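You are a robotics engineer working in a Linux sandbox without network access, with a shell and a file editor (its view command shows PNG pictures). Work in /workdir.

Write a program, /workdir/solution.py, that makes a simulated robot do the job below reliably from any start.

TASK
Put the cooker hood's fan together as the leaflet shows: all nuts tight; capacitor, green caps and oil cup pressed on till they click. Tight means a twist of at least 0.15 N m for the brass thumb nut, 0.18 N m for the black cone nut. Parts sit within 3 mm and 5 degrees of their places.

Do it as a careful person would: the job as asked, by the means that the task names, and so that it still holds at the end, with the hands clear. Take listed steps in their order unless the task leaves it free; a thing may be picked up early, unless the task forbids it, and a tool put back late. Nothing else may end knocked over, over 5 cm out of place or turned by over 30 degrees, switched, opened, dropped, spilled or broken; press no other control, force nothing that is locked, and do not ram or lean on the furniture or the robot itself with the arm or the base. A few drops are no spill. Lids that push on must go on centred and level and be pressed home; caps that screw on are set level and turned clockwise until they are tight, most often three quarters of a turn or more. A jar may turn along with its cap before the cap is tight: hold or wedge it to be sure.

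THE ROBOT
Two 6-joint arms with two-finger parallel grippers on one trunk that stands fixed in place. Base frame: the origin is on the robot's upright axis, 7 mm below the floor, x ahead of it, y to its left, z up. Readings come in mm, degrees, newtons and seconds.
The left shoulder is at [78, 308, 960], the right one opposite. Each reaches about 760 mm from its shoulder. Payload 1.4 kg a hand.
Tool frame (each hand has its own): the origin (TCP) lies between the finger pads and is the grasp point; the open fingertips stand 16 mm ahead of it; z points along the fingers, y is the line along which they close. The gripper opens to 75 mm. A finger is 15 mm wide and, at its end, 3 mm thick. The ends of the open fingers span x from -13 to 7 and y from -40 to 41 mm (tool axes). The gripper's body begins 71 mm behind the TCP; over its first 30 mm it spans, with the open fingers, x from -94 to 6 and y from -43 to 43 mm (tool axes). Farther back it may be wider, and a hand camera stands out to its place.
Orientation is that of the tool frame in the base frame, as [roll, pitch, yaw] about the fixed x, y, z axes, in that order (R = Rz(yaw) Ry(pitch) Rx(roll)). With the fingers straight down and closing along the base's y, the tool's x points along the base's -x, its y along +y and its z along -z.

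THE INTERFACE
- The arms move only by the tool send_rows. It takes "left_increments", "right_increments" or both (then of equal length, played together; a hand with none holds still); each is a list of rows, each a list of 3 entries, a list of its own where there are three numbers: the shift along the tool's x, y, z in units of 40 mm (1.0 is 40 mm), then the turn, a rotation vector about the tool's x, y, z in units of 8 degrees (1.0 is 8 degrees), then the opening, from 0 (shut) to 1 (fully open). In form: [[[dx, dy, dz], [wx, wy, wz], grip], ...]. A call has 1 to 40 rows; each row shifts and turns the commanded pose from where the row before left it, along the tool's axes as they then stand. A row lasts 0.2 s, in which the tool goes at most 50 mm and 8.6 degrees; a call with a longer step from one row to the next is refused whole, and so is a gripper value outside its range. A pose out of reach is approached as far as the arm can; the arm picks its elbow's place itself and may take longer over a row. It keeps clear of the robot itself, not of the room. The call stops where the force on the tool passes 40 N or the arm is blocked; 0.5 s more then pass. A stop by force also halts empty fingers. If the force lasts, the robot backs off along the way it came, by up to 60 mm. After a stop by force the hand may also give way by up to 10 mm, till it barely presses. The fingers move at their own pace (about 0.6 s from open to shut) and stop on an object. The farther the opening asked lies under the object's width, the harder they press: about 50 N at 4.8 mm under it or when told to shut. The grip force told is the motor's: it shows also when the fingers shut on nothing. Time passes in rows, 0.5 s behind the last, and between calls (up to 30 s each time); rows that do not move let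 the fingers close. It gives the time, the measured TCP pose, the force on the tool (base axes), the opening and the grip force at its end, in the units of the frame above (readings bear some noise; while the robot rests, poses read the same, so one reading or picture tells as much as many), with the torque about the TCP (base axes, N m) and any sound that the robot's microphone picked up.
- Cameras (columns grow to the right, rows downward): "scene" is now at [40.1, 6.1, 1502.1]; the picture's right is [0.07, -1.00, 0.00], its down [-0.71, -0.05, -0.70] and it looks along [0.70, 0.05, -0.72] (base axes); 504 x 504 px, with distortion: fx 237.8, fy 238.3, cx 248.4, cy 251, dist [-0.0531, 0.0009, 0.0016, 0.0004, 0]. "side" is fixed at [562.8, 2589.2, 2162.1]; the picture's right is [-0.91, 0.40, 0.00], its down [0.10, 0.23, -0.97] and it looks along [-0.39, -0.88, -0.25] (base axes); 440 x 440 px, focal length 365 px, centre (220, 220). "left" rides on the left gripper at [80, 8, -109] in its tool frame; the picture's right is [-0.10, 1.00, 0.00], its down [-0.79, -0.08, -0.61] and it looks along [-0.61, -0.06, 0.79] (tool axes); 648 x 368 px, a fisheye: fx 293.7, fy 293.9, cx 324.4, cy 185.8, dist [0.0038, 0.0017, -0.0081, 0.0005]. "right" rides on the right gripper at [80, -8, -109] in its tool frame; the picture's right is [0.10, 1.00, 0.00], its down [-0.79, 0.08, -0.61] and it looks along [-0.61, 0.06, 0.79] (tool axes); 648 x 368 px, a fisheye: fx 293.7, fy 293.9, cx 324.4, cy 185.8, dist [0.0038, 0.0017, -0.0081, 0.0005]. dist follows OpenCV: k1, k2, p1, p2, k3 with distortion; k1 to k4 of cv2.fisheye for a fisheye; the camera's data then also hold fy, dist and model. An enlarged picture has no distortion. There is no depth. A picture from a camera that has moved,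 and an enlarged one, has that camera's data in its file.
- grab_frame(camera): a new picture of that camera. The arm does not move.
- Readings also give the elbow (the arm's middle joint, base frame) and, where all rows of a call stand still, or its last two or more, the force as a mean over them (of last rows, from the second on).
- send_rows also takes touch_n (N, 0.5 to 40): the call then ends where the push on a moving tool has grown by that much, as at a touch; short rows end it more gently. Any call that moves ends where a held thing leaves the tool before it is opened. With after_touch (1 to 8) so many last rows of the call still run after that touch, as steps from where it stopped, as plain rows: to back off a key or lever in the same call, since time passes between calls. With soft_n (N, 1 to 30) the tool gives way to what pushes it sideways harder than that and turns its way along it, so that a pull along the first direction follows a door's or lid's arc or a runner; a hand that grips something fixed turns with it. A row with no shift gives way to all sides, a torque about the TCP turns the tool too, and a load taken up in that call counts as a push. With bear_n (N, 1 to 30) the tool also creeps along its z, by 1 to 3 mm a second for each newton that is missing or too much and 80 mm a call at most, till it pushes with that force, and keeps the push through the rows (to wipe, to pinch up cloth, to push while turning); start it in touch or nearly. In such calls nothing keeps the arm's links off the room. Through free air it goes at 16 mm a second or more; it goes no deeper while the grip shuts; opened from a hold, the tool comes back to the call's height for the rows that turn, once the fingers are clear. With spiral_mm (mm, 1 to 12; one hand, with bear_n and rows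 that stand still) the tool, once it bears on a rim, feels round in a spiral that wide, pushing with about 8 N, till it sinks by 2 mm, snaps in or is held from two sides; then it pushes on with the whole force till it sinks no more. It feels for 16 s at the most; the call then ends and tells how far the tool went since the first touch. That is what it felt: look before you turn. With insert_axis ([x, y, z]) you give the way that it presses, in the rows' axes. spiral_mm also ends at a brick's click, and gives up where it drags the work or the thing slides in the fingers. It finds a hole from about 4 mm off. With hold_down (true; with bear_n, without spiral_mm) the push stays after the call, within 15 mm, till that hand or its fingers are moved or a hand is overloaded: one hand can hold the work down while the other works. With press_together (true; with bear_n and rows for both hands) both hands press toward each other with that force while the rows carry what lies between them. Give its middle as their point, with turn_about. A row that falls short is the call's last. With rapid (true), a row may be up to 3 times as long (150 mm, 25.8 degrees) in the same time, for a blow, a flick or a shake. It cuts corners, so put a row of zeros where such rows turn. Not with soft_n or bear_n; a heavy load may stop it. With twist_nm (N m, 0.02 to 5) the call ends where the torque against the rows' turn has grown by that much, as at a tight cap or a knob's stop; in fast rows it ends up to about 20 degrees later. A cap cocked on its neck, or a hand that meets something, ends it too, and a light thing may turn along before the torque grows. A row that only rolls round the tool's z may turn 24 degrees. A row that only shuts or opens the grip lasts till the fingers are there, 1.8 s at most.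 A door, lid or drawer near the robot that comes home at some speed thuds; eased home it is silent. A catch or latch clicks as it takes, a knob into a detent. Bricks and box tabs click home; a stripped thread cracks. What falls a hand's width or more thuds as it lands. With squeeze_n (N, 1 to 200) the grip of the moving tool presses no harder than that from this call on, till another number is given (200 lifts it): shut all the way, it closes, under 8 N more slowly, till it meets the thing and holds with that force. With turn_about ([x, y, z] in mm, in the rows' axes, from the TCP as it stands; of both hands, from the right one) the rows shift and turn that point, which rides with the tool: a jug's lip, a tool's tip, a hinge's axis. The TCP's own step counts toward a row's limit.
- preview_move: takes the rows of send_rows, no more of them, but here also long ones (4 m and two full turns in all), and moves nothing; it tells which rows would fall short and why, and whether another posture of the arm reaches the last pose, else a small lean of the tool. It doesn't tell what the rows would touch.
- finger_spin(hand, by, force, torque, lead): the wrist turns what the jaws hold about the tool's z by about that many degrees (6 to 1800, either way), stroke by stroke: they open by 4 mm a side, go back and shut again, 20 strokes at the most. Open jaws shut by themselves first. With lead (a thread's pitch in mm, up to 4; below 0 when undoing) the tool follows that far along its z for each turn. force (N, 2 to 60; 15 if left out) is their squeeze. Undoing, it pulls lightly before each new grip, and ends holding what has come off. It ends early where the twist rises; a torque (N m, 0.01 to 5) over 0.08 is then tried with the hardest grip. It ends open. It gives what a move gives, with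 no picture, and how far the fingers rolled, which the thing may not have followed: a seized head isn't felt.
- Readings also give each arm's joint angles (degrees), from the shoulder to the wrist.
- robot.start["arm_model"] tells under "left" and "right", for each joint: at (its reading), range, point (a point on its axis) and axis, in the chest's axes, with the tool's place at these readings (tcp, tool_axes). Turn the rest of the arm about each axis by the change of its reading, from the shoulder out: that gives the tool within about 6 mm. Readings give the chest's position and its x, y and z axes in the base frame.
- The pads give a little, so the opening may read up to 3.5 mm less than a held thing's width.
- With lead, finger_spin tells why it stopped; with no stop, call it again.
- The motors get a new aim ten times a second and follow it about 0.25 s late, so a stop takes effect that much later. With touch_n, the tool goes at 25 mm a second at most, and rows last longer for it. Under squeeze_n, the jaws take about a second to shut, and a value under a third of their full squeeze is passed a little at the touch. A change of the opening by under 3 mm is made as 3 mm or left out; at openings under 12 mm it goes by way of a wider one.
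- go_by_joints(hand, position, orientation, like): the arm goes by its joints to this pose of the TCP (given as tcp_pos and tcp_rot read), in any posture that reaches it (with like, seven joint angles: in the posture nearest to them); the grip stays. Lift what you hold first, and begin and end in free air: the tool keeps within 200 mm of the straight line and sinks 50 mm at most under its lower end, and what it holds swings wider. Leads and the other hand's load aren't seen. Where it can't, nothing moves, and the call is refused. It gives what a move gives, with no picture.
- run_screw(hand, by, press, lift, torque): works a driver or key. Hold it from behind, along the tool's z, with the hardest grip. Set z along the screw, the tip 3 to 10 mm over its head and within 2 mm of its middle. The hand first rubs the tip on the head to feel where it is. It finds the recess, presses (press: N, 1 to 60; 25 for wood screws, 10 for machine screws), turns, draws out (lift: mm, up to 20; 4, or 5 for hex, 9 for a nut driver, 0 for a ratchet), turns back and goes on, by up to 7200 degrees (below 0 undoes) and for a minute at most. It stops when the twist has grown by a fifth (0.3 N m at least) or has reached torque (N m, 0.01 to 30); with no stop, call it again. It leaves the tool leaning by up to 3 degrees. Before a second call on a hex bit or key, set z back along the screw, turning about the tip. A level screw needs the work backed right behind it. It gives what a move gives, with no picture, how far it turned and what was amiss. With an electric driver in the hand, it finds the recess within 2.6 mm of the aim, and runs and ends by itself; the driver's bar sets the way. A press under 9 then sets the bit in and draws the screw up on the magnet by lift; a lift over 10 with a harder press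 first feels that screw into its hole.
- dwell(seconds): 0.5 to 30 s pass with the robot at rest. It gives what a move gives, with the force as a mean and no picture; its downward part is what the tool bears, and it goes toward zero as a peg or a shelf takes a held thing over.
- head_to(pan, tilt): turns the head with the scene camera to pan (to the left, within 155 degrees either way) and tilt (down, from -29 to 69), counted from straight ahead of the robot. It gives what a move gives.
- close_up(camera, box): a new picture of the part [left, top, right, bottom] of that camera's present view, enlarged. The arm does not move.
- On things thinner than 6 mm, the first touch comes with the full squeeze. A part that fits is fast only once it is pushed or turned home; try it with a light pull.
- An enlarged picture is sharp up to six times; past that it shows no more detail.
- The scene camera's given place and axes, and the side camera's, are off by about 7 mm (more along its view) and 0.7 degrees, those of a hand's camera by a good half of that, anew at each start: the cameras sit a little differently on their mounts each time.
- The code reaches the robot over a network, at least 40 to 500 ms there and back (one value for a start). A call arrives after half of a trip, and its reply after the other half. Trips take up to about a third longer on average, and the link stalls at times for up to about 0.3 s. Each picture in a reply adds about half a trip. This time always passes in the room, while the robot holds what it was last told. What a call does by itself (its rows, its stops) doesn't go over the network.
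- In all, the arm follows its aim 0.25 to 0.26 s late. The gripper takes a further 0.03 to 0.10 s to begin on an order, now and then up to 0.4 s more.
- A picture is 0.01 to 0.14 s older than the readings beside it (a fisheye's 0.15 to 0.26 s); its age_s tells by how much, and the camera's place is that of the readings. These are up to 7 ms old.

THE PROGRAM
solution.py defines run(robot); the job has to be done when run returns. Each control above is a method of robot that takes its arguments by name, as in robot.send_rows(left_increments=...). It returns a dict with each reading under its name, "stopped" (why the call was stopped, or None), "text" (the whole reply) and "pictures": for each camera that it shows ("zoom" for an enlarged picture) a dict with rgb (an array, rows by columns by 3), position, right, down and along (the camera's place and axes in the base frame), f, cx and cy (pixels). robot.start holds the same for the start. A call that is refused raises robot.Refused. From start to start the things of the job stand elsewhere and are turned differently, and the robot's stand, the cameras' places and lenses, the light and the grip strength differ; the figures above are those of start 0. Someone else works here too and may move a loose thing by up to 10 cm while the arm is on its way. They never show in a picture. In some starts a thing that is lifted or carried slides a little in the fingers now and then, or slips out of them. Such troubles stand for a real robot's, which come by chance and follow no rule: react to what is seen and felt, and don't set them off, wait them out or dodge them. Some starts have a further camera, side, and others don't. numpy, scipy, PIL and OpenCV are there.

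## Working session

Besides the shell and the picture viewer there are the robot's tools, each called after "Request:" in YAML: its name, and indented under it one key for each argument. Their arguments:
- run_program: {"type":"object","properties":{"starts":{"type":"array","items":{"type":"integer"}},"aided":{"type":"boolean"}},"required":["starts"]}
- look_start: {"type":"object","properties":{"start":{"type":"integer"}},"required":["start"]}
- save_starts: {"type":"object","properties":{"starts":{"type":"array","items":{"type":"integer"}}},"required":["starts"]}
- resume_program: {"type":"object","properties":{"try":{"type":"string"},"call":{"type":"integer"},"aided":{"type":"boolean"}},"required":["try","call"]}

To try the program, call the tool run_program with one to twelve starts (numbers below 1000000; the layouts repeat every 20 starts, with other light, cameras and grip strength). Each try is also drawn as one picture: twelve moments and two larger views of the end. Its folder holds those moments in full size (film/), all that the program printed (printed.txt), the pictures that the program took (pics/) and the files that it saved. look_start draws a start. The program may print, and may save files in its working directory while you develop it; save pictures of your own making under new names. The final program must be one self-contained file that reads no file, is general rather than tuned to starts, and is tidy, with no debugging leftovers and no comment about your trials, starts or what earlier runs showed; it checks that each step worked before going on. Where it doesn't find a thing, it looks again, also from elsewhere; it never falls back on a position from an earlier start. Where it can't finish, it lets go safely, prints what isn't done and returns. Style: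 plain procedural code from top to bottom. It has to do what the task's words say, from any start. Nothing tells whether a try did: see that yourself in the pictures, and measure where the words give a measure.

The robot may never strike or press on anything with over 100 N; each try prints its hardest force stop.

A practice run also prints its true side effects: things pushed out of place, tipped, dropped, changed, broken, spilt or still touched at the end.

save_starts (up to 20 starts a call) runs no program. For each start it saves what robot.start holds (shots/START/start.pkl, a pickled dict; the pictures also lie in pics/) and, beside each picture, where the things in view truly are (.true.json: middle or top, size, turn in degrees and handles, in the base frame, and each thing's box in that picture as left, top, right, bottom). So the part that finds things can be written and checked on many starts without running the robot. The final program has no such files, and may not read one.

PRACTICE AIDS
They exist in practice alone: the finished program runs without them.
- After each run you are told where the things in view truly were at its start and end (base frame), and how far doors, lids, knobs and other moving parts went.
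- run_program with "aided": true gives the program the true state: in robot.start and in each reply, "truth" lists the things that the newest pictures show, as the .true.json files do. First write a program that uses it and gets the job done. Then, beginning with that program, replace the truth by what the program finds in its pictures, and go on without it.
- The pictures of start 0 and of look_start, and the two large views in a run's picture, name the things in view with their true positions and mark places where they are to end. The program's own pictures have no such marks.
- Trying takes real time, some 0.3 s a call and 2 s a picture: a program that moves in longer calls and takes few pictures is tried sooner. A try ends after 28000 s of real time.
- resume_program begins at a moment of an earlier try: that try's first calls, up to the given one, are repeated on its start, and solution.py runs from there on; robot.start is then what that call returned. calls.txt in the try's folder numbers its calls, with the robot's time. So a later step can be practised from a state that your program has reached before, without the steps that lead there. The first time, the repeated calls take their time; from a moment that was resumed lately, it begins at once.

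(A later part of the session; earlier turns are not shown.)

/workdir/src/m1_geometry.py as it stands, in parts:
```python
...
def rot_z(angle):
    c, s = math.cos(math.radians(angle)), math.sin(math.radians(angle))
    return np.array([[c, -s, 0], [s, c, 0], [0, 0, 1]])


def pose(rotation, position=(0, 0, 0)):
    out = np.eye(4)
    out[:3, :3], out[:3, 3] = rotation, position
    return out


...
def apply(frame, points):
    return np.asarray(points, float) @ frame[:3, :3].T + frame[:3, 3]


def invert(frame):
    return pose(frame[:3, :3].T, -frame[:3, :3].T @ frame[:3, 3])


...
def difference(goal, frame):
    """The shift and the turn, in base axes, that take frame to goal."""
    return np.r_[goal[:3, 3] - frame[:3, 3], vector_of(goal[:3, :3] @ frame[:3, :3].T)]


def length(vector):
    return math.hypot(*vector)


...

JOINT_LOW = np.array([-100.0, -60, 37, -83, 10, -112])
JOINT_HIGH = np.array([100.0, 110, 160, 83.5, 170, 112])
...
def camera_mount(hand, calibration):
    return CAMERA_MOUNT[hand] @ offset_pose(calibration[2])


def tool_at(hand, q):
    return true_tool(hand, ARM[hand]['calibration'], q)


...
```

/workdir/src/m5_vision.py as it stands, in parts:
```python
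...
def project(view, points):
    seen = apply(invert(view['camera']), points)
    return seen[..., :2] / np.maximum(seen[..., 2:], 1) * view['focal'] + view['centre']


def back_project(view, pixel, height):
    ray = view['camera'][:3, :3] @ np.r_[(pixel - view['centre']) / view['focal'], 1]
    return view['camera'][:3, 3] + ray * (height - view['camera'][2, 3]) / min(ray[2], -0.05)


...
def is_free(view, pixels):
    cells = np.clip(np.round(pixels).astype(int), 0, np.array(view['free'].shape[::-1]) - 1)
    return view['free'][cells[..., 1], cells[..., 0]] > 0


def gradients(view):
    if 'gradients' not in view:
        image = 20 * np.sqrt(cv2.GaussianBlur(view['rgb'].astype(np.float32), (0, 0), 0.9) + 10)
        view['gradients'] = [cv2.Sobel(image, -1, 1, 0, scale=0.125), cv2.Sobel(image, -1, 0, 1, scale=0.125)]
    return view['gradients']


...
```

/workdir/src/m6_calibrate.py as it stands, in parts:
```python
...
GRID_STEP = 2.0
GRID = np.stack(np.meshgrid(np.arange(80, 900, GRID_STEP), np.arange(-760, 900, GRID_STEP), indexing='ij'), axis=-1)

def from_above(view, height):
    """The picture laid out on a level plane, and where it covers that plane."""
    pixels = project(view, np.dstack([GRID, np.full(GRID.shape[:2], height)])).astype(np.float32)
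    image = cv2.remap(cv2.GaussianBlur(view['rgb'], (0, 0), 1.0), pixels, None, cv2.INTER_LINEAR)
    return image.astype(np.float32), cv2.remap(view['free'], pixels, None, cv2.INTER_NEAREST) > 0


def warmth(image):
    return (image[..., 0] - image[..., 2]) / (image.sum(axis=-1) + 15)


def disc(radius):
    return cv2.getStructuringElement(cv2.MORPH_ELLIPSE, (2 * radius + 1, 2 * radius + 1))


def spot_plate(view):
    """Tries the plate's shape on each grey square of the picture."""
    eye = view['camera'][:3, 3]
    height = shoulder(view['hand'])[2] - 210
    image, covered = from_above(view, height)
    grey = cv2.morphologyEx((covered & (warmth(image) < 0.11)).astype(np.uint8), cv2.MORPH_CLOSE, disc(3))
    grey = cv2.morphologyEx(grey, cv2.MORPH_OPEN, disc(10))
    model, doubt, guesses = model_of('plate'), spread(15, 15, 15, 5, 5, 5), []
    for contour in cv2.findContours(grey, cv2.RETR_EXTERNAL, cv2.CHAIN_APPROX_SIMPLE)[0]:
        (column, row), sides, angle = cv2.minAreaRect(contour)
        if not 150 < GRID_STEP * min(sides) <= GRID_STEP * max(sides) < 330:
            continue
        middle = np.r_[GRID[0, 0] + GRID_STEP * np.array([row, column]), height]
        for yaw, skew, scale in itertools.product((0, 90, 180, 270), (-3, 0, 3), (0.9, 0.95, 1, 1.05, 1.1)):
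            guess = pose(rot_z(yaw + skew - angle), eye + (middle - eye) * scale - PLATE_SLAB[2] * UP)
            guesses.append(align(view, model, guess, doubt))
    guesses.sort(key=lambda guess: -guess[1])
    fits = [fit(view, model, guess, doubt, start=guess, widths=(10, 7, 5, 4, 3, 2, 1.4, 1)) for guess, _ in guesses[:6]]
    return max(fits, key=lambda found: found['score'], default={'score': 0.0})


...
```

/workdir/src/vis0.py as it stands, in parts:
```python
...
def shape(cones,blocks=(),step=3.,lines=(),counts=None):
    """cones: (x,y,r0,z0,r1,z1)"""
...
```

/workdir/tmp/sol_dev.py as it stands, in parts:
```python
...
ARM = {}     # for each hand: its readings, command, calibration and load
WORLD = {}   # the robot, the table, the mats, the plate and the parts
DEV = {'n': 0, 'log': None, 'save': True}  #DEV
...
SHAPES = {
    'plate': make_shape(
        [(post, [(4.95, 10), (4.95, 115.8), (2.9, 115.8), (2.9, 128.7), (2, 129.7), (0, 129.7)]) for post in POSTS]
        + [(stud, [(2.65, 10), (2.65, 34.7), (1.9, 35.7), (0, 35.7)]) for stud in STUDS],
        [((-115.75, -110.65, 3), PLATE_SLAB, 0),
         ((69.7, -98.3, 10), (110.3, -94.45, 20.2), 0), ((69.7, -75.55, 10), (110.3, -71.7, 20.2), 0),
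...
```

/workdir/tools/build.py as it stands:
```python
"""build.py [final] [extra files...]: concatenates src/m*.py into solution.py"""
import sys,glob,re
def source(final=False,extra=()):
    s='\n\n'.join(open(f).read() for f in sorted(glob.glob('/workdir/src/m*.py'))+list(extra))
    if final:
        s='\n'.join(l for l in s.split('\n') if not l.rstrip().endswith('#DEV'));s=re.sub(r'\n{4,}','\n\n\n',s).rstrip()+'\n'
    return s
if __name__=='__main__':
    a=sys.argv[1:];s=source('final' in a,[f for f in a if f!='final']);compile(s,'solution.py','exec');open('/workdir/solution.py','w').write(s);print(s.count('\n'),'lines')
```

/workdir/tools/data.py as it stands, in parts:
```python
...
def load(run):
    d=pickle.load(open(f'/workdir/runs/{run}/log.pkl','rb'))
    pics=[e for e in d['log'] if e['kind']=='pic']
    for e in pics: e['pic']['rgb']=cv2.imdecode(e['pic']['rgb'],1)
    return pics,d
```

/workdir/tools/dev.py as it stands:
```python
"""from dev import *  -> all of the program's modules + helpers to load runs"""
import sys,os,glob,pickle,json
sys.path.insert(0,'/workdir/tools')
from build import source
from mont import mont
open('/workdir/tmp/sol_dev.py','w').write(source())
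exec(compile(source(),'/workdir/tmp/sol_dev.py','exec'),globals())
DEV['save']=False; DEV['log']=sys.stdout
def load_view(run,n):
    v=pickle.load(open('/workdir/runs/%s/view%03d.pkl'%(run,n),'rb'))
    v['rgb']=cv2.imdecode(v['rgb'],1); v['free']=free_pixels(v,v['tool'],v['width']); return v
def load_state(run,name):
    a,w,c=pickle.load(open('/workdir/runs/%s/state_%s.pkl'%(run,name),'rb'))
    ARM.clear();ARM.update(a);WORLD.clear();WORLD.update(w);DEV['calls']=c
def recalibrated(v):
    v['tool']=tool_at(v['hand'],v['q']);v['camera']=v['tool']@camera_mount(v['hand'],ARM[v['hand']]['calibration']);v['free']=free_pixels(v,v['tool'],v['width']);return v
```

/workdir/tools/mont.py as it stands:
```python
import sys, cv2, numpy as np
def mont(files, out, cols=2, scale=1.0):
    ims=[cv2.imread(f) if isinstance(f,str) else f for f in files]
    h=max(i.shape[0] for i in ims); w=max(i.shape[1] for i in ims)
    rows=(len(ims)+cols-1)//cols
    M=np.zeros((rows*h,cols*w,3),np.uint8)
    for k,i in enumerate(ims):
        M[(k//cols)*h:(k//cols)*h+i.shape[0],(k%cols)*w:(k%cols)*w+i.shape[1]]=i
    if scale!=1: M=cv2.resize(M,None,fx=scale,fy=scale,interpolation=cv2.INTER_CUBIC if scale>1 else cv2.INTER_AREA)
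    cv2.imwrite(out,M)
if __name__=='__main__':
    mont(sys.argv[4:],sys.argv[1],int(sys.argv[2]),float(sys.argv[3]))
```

```bash
cd /workdir && cat > tools/u4.py <<'EOF'
from dev import *
mid=pose(np.eye(3),SHAPES['plate']['centre'])
for s in range(10):
    run='023_start%d'%s;load_state(run,'cal');S,F=pickle.load(open('/workdir/runs/%s/sights.pkl'%run,'rb'))
    def err(h,q,seen):return length(difference(tool_at(h,q)@camera_mount(h,ARM[h]['calibration'])@seen@mid,WORLD['plate']['pose']@mid)[:3])
    t=[t for t in json.load(open(glob.glob('/workdir/shots/%d/pics/*left.true.json'%s)[0]))]
    e=np.sort([err(*x) for x in S]);print(s,len(S),'med %.1f'%np.median(e),e[-4:],'far L',np.round([err(*x) for x in F[:7]],1),'R',np.round([err(*x) for x in F[7:]],1),WORLD['plate']['pose'][:3,3].round())
EOF
cd tools; python3 u4.py
```

```text
0 22 med 0.7 [1.44 1.64 2.35 2.88] far L [0.9 1.1 1.2 1.7 1.9 2.2 4.6] R [0.5 0.1 0.6 0.5 1.5 4.8 5.8] [555.  75. 747.]
1 22 med 0.9 [1.77 1.92 3.26 3.49] far L [ 0.8  1.1  1.4  1.3  1.5  0.8 13.7] R [0.7 2.5 1.3 0.7 1.6 1.1 1.6] [545.  55. 751.]
2 22 med 0.7 [1.4  1.6  4.36 6.23] far L [1.8 0.8 1.5 1.6 2.1 3.  7.2] R [1.3 1.1 0.9 1.1 1.  0.8 2.2] [544. 156. 737.]
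3 22 med 0.7 [1.45 1.55 1.76 1.97] far L [1.1 1.  1.6 1.5 6.3 7.1 2.4] R [ 0.3  0.3  0.7  0.7  0.7  0.6 12.9] [514. -11. 752.]
4 22 med 0.7 [1.55 2.14 2.27 7.08] far L [1.2 1.  1.1 1.4 1.5 1.8 1.5] R [1.6 1.7 1.3 1.  0.6 1.6 1. ] [500. 217. 749.]
5 22 med 0.7 [1.26 1.5  1.79 3.11] far L [0.5 1.1 0.6 1.  0.9 1.1 3.9] R [0.9 0.9 1.4 0.8 1.4 1.  1.9] [433.  78. 740.]
6 22 med 0.7 [0.98 1.43 1.71 2.45] far L [ 0.3  0.6  0.6  1.3  1.6 10.2 10.4] R [1.2 0.9 0.8 2.2 0.8 2.3 1.2] [517. 112. 736.]
7 22 med 0.7 [1.26 1.69 5.31 9.46] far L [1.  0.5 0.5 0.8 0.9 1.6 1.9] R [ 1.5  0.9  1.1  2.6  6.5  9.6 12.8] [568. -71. 735.]
8 22 med 1.0 [1.93 2.42 2.63 3.79] far L [0.9 0.3 1.3 1.5 2.1 7.5 5.4] R [0.5 2.1 1.7 0.7 1.1 1.5 1. ] [532. 171. 731.]
9 22 med 0.6 [0.96 0.97 1.67 2.38] far L [0.5 0.2 0.4 2.9 1.4 2.3 5.7] R [0.8 0.7 0.7 0.8 4.2 0.8 1. ] [534. 116. 737.]
```

```bash
cd /workdir && sed -i 's/\[-100.0, -60, 37,/[-100.0, -60, 41,/' src/m1_geometry.py && cat > tools/u5.py <<'EOF'
from dev import *
ims=[]
for s in map(int,sys.argv[1:]):
    run='023_start%d'%s;load_state(run,'survey');M=np.zeros(GRID.shape[:2]+(3,),np.float32);B=np.zeros(GRID.shape[:2])
    for n in range(23,45):
        v=load_view(run,n);im,c=from_above(v,WORLD['table']+8);e=v['camera'][:3,3]
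        d=np.linalg.norm(np.dstack([GRID-e[:2],np.full(c.shape,e[2]-WORLD['table'])]),axis=2);w=c*(e[2]-WORLD['table'])/d**2
        M[w>B]=im[w>B];B=np.maximum(B,w)
    ims.append(M[::-1,::-1,::-1].astype(np.uint8))
mont(ims,'/workdir/tmp/a.png',2,1)
EOF
cd tools; python3 u5.py 0 2 4 5 7 8; ls ../shots/0/pics; python3 -c "
import json;d=json.load(open('/workdir/shots/0/pics/000_scene.true.json'));print(d[:3] if isinstance(d,list) else d)" | cut -c1-900
```

```text
000_left.json
000_left.png
000_left.true.json
000_right.json
000_right.png
000_right.true.json
000_scene.json
000_scene.png
000_scene.true.json
000_side.json
000_side.png
000_side.true.json
{'time_s': 0.0, 'things': [{'name': 'fan back plate', 'centre': [544.0, 72.0, 812.0], 'size': [232.0, 222.0, 130.0], 'yaw': -88.0, 'tilt': 0, 'foot_top_z': [747.0, 877.0], 'box': [204, 265, 272, 323]}, {'name': 'fan motor', 'centre': [473.0, -179.0, 794.0], 'size': [129.0, 115.0, 73.0], 'yaw': -84.0, 'tilt': 0, 'foot_top_z': [757.0, 830.0], 'box': [293, 300, 331, 330]}, {'name': 'rubber mount', 'centre': [342.0, 222.0, 753.0], 'size': [20.0, 20.0, 12.0], 'yaw': -1.0, 'tilt': 0, 'foot_top_z': [747.0, 759.0], 'box': [184, 341, 191, 349]}, {'name': 'rubber mount', 'centre': [308.0, 516.0, 753.0], 'size': [20.0, 20.0, 12.0], 'yaw': 102.0, 'tilt': 0, 'foot_top_z': [747.0, 759.0], 'box': [93, 344, 101, 352]}, {'name': 'rubber mount', 'centre': [396.0, 344.0, 763.0], 'size': [20.0, 20.0, 12.0], 'yaw': 98.0, 'tilt': 0, 'foot_top_z': [757.0, 769.0], 'box': [152, 321, 159, 329]}, {'name': 'white s
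```

View /workdir/tmp/a.png

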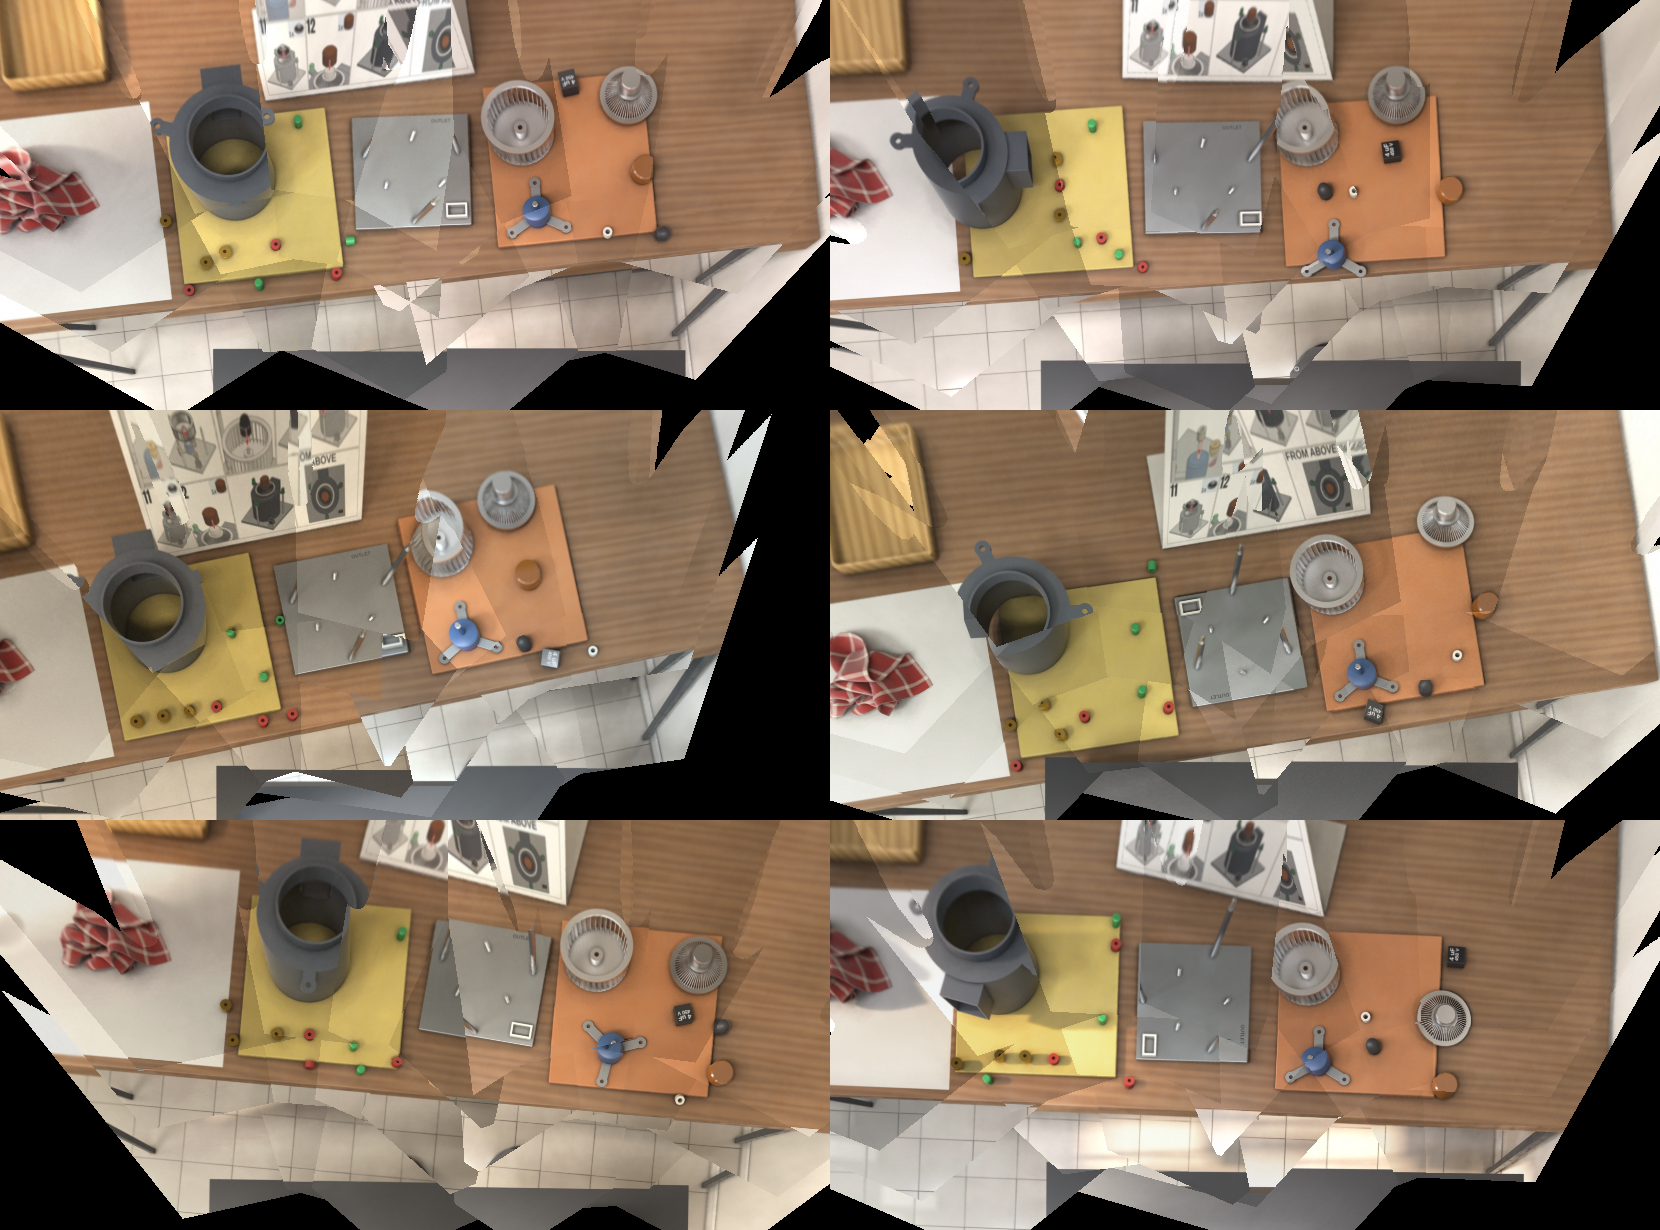

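```bash
cd /workdir && cat >> tools/dev.py <<'EOF'
NAMES={'fan back plate':'plate','fan motor':'motor','rubber mount':'rubber mount','white shaft spacer':'spacer','fan impeller':'impeller','fan housing':'housing','grease guard':'grease guard','brass thumb nut':'thumb nut','black cone nut':'cone nut','green push cap':'green cap','black capacitor':'capacitor','brown oil cup':'oil cup'}
def truth(s):
    """true things of start s in the program's own frame: kind, centre, tilt, size"""
    L={}
    for f in glob.glob('/workdir/shots/%d/pics/*.true.json'%s):
        for t in json.load(open(f))['things']:L[t['name'],tuple(t['centre'])]=t
    p=[t for t in L.values() if t['name']=='fan back plate'][0]
    G=WORLD['plate']['pose']@invert(pose(rot_z(p['yaw']),[*p['centre'][:2],p['foot_top_z'][0]]))
    return [(NAMES.get(t['name'],t['name']),apply(G,t['centre']),t['tilt'],t['size']) for t in L.values()]
EOF
cat > tools/u6.py <<'EOF'
from dev import *
import collections
C=collections.defaultdict(list)
def logc(rgb):
    l=np.log(rgb.astype(np.float32)+8);return np.stack([l[...,0]-l[...,1],l[...,2]-l[...,1],l.mean(-1)],-1)
for s in range(10):
    run='023_start%d'%s;load_state(run,'survey');T=truth(s);P=WORLD['plate']['pose'][:3,3]
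    if s==0:print([(t[0],t[3]) for t in T if t[0] not in SHAPES])
    pts=[(k,c,3) for k,c,_,_ in T if k in SHAPES and k not in('plate','motor')]+[('wood',P+(-150,0,0),4),('wood',P+(100,-560,0),4),('yellow',P+(30,215,10),4),('orange',P+(0,-330,10),4),('plate',P+(0,0,10),4)]
    per=collections.defaultdict(list)
    for n in range(23,45):
        v=load_view(run,n);L=logc(v['rgb'])
        for k,c,r in pts:
            u=project(v,c+np.random.randn(40,3)*r)
            if is_free(v,u).all():
                u=u.round().astype(int);m=np.median(L[u[:,1],u[:,0]],0);C[k].append(m);per[k,v['hand']].append(m)
    print(s,*[np.median(per[k,h],0) for k,h in(('wood','left'),('wood','right'),('yellow','left'),('orange','right'),('plate','left'),('plate','right'))])
for k,c in C.items():print(k,len(c),*np.percentile(c,[10,50,90],axis=0).T)
EOF
cd tools; python3 u6.py
```

```text
[]
0 [ 0.24 -0.26  4.86] [ 0.28 -0.26  4.88] [ 0.13 -0.5   5.02] [ 0.39 -0.36  4.99] [ 0.   -0.03  5.03] [ 0.04 -0.03  4.99]
1 [ 0.35 -0.32  4.96] [ 0.3  -0.26  4.88] [ 0.18 -0.49  4.86] [ 0.43 -0.37  5.  ] [ 0.05 -0.03  4.94] [ 0.04 -0.02  4.91]
2 [ 0.26 -0.24  4.92] [ 0.27 -0.28  4.8 ] [ 0.12 -0.49  5.21] [ 0.39 -0.4   4.95] [ 0.01 -0.01  4.94] [ 0.02 -0.05  4.95]
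3 [ 0.22 -0.26  4.89] [ 0.24 -0.25  4.94] [ 0.1  -0.49  4.95] [ 0.35 -0.36  5.08] [-0.03 -0.02  4.93] [-0.02 -0.01  5.13]
4 [ 0.29 -0.34  4.81] [ 0.2  -0.22  4.93] [ 0.17 -0.59  4.85] [ 0.32 -0.33  5.03] [ 0.04 -0.1   4.84] [-0.04 -0.01  5.12]
5 [ 0.22 -0.28  4.74] [ 0.24 -0.28  4.79] [-0.63 -0.54  4.61] [ 0.36 -0.37  4.97] [-0.01 -0.05  4.89] [-0.01 -0.04  5.08]
6 [ 0.32 -0.32  4.91] [ 0.27 -0.3   4.8 ] [ 0.19 -0.57  5.17] [ 0.38 -0.39  5.  ] [ 0.08 -0.1   5.01] [ 0.02 -0.07  4.93]
7 [ 0.27 -0.31  4.73] [ 0.27 -0.31  4.88] [ 0.15 -0.57  4.92] [ 0.4  -0.43  4.86] [ 0.03 -0.09  4.82] [ 0.04 -0.08  5.  ]
8 [ 0.26 -0.26  4.94] [ 0.25 -0.25  4.79] [ 0.12 -0.5   5.08] [ 0.38 -0.36  4.9 ] [-0.01 -0.02  4.92] [ 0.01 -0.03  4.93]
9 [ 0.24 -0.27  4.92] [ 0.2  -0.24  4.77] [ 0.12 -0.5   5.03] [ 0.32 -0.34  4.93] [ 0.   -0.04  4.97] [-0.05 -0.01  4.9 ]
green cap 212 [-0.74 -0.61 -0.5 ] [-0.59 -0.53 -0.47] [4.41 4.64 4.88]
wood 133 [0.2  0.26 0.3 ] [-0.31 -0.26 -0.23] [4.7  4.85 5.01]
yellow 98 [0.07 0.13 0.18] [-0.58 -0.5  -0.48] [4.75 5.01 5.19]
orange 85 [0.32 0.38 0.42] [-0.41 -0.37 -0.33] [4.83 4.97 5.09]
plate 97 [-0.04  0.01  0.05] [-0.09 -0.04 -0.01] [4.84 4.96 5.12]
impeller 86 [-0.01  0.06  0.11] [-0.11 -0.06 -0.02] [4.61 5.12 5.29]
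cone nut 59 [-0.03  0.03  0.05] [-0.04  0.    0.02] [4.3  4.48 4.63]
spacer 57 [-0.01  0.04  0.07] [-0.1  -0.07 -0.03] [4.86 5.26 5.49]
grease guard 54 [0.03 0.08 0.14] [-0.1  -0.06 -0.01] [4.88 4.98 5.16]
rubber mount 177 [0.73 0.81 0.88] [-0.18 -0.12 -0.09] [4.34 4.56 4.79]
thumb nut 146 [0.22 0.26 0.32] [-0.88 -0.79 -0.74] [4.33 4.51 4.71]
housing 55 [-0.05  0.04  0.18] [-0.49  0.    0.07] [4.11 4.38 4.64]
```

```bash
cd /workdir && python3 - <<'EOF'
p='/workdir/src/m6_calibrate.py';s=open(p).read()
a=s.index('def from_above');b=s.index('def disc')
s=s[:a]+'''def from_above(view, image, height):
    """An image that lies over this view, laid out on the grid at a height."""
    corners = np.array([(0, 0), (0, 50), (50, 0), (50, 50)]) + (back_project(view, (324, 500), height)[:2] - GRID[0, 0]) / GRID_STEP
    pixels = project(view, np.c_[GRID[0, 0] + GRID_STEP * corners, np.full(4, height)])
    pixels = (pixels + 0.5) * len(image) / len(view['rgb']) - 0.5
    warp = cv2.getPerspectiveTransform(pixels.astype(np.float32), corners[:, ::-1].astype(np.float32))
    return cv2.warpPerspective(image.astype(np.float32), warp, GRID.shape[1::-1])


'''+s[b:]
a=s.index('def from_above');b=s.index('def disc')
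s=s[:a]+'''def from_above(view, image, height):
    """An image that lies over this view, laid out on the grid at a height."""
    scale = len(image) / len(view['rgb'])
    lens = np.diag([view['focal'] * scale, view['focal'] * scale, 1])
    lens[:2, 2] = (view['centre'] + 0.5) * scale - 0.5
    plane = np.array([[0, GRID_STEP, GRID[0, 0, 0]], [GRID_STEP, 0, GRID[0, 0, 1]], [0, 0, height], [0, 0, 1]])
    warp = lens @ invert(view['camera'])[:3] @ plane
    rows, columns = GRID.shape[:2]
    ahead = np.arange(rows)[:, None] * warp[2, 1] > -warp[2, 2] - np.arange(columns) * warp[2, 0]
    return ahead * cv2.warpPerspective(image.astype(np.float32), warp, (columns, rows),
                                       flags=cv2.INTER_LINEAR | cv2.WARP_INVERSE_MAP)


'''+s[b:]
s=s.replace("""    image, covered = from_above(view, height)
    grey = cv2.morphologyEx((covered & (warmth(image) < 0.11)).astype(np.uint8), cv2.MORPH_CLOSE, disc(3))
    grey = cv2.morphologyEx(grey, cv2.MORPH_OPEN, disc(10))
""","""    grey = (from_above(view, likeness(view, 'grey'), height) > 0.25).astype(np.uint8)
    grey = cv2.morphologyEx(cv2.morphologyEx(grey, cv2.MORPH_CLOSE, disc(3)), cv2.MORPH_OPEN, disc(10))
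""")
open(p,'w').write(s)
p='/workdir/src/m5_vision.py';s=open(p).read()
s=s.replace("def gradients(view):",'''# Each colour's log red/green, log blue/green and log brightness, and how much each may vary.
COLOURS = {'wood': ((0.26, -0.27, 4.85), (0.05, 0.06, 0.6)), 'yellow': ((0.13, -0.51, 5.03), (0.05, 0.09, 0.5)),
           'orange': ((0.39, -0.38, 4.97), (0.05, 0.06, 0.4)), 'grey': ((0.02, -0.04, 4.95), (0.08, 0.08, 0.7)),
           'black': ((0.0, 0.01, 4.35), (0.08, 0.08, 0.35)), 'white': ((0.04, -0.07, 5.35), (0.07, 0.07, 0.25)),
           'red': ((0.81, -0.12, 4.55), (0.15, 0.1, 0.6)), 'green': ((-0.6, -0.5, 4.65), (0.2, 0.2, 0.6)),
           'blue': ((-0.35, 0.4, 4.65), (0.2, 0.2, 0.6)), 'brass': ((0.26, -0.82, 4.45), (0.08, 0.14, 0.4)),
           'brown': ((0.44, -0.58, 4.6), (0.08, 0.1, 0.3))}


def colours(view):
    """The picture at half size in log colours, balanced on the table and the mats."""
    if 'colours' not in view:
        logs = np.log(cv2.resize(view['rgb'], None, fx=0.5, fy=0.5, interpolation=cv2.INTER_AREA) + np.float32(8))
        image = cv2.transform(logs, np.array([[1, -1, 0], [0, -1, 1], [1 / 3] * 3]))
        sample = image[::4, ::4][view['free'][::8, ::8] > 0]
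        ground = np.array([COLOURS[name][0] for name in ('wood', 'yellow', 'orange', 'grey')])
        casts = np.array(list(itertools.product(np.arange(-0.09, 0.1, 0.03), repeat=2)))
        misses = np.linalg.norm((sample[::5, None] - ground)[None, ..., :2] - casts[:, None, None], axis=3).min(axis=2)
        cast = casts[(np.minimum(misses, 0.06).mean(axis=1) + 0.1 * np.hypot(*casts.T)).argmin()]
        offsets = sample[:, None] - ground[:3]
        near = offsets[np.linalg.norm(offsets[..., :2] - cast, axis=2) < 0.05]
        view['colours'] = image - np.float32(np.median(near, axis=0) if len(near) > 150 else np.r_[cast, 0])
        view['cast'] = cast  #DEV
    return view['colours']


def likeness(view, colour):
    """How much each free pixel of the half-size picture is of this colour."""
    middle, sigma = np.float32(COLOURS[colour])
    misses = cv2.transform(np.square((colours(view) - middle) / sigma), np.ones((1, 3)))
    return np.exp(-0.5 * misses) * view['free'][::2, ::2]


def gradients(view):''')
open(p,'w').write(s)
EOF
cat > tools/u7.py <<'EOF'
from dev import *
ims=[]
pal={'wood':(40,70,110),'yellow':(60,200,200),'orange':(80,140,240),'grey':(150,150,150),'black':(60,0,60),'white':(255,255,255),'red':(0,0,255),'green':(0,255,0),'blue':(255,0,0),'brass':(255,255,0),'brown':(255,0,255)}
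for s in range(10):
    run='023_start%d'%s;load_state(run,'survey');cs=[]
    for n in range(23,45):
        v=load_view(run,n);colours(v);cs.append(v['cast'])
    print(s,(np.array(cs).T*100).round().astype(int).tolist())
for s,n in ((0,28),(4,27),(7,28),(6,39),(1,27),(3,38)):
    run='023_start%d'%s;load_state(run,'survey');v=load_view(run,n)
    L=np.array([likeness(v,k) for k in pal]);im=(np.array(list(pal.values()))[L.argmax(0)]*L.max(0)[...,None]**.5).astype(np.uint8)
    ims+=[v['rgb'][::-2,::-2,::-1],im[::-1,::-1]]
mont(ims,'/workdir/tmp/a.png',4,1)
EOF
cd tools; python3 u7.py
```

```text
0 [[3, 3, 3, 0, 0, 0, 3, 0, 3, 0, 0, 0, 0, 0, 0, 0, 0, -3, -3, 0, 0, 0], [3, 0, 0, 0, 3, 3, 0, 3, 3, 3, 0, 0, 0, 0, 0, 3, 0, 3, 3, 0, 0, 0]]
1 [[3, 3, 3, 3, 3, 3, 3, 3, 3, 3, 3, 3, 6, 6, 3, 3, 3, 6, 3, 3, 3, 9], [3, 3, 3, 3, 3, 3, 0, 3, 3, 3, 3, 3, 0, 0, 0, 0, 0, 0, 0, 3, 3, -3]]
2 [[0, 0, 3, 0, 0, 0, 0, 0, 0, 0, 0, 3, 0, 3, 0, 0, 0, 0, 0, 0, 0, 0], [0, 0, -3, 0, 0, 0, 0, 0, 0, 0, 0, 0, 3, 0, 3, 3, 3, 3, 3, 3, 3, 3]]
3 [[-3, -3, 0, -3, -3, -3, -3, -3, -3, -3, -3, -3, -3, -3, -3, -3, -3, -3, -3, -3, -3, -3], [3, 3, 0, 3, 3, 3, 3, 3, 3, 3, 3, 3, 0, 0, 3, 3, 3, 3, 3, 3, 0, 3]]
4 [[-6, 0, 0, -6, -6, -6, -3, -6, -6, -6, -6, 3, 3, 3, 3, 3, 3, 3, 3, 3, 3, 3], [6, 0, 0, 3, 6, 6, 3, 3, 6, 3, 3, -6, -6, -6, -6, -6, -6, -6, -6, -6, -6, -6]]
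5 [[0, 0, 0, 0, -3, 0, 0, 0, 0, -3, -3, -3, -3, -3, -3, -3, -3, -3, -3, -3, -3, -3], [0, 0, 0, 0, 0, 0, 0, 0, 0, 0, 0, 0, 0, 0, 0, 0, 0, 0, 0, 0, 0, 0]]
6 [[0, 0, 3, 0, 0, 0, 0, 0, 0, 0, 0, 6, 6, 6, 6, 6, 6, 6, 6, 6, 6, 0], [0, 0, -3, -3, 0, 0, 0, 0, 0, 0, -3, -3, -3, -3, -3, -3, -6, -3, -6, -6, -6, 0]]
7 [[3, 0, 3, 0, 0, 0, 0, 0, 0, 0, 0, 0, 3, 3, 3, 0, 0, 0, 0, 0, 0, 3], [-3, -3, -6, -3, -3, -3, -3, 0, -3, -3, -3, 0, -6, -6, -3, -3, -3, -3, -3, -3, -3, -3]]
8 [[0, 0, 0, 0, 0, 0, 0, 0, 0, 0, 0, 0, 0, 0, 0, 0, -3, -3, -3, -3, -3, 0], [3, 0, 0, 0, 0, 3, 0, 3, 0, 0, 0, 0, 0, 0, 0, 0, 3, 3, 3, 3, 3, 0]]
9 [[-6, -3, -3, -6, -6, -6, -6, -6, -6, -6, -6, 0, 0, 0, 0, 0, -3, -3, 0, 0, 0, 0], [6, 0, 0, 3, 3, 3, 3, 3, 3, 3, 3, 0, 0, 0, 0, 0, 3, 3, 0, 0, 0, 0]]
```

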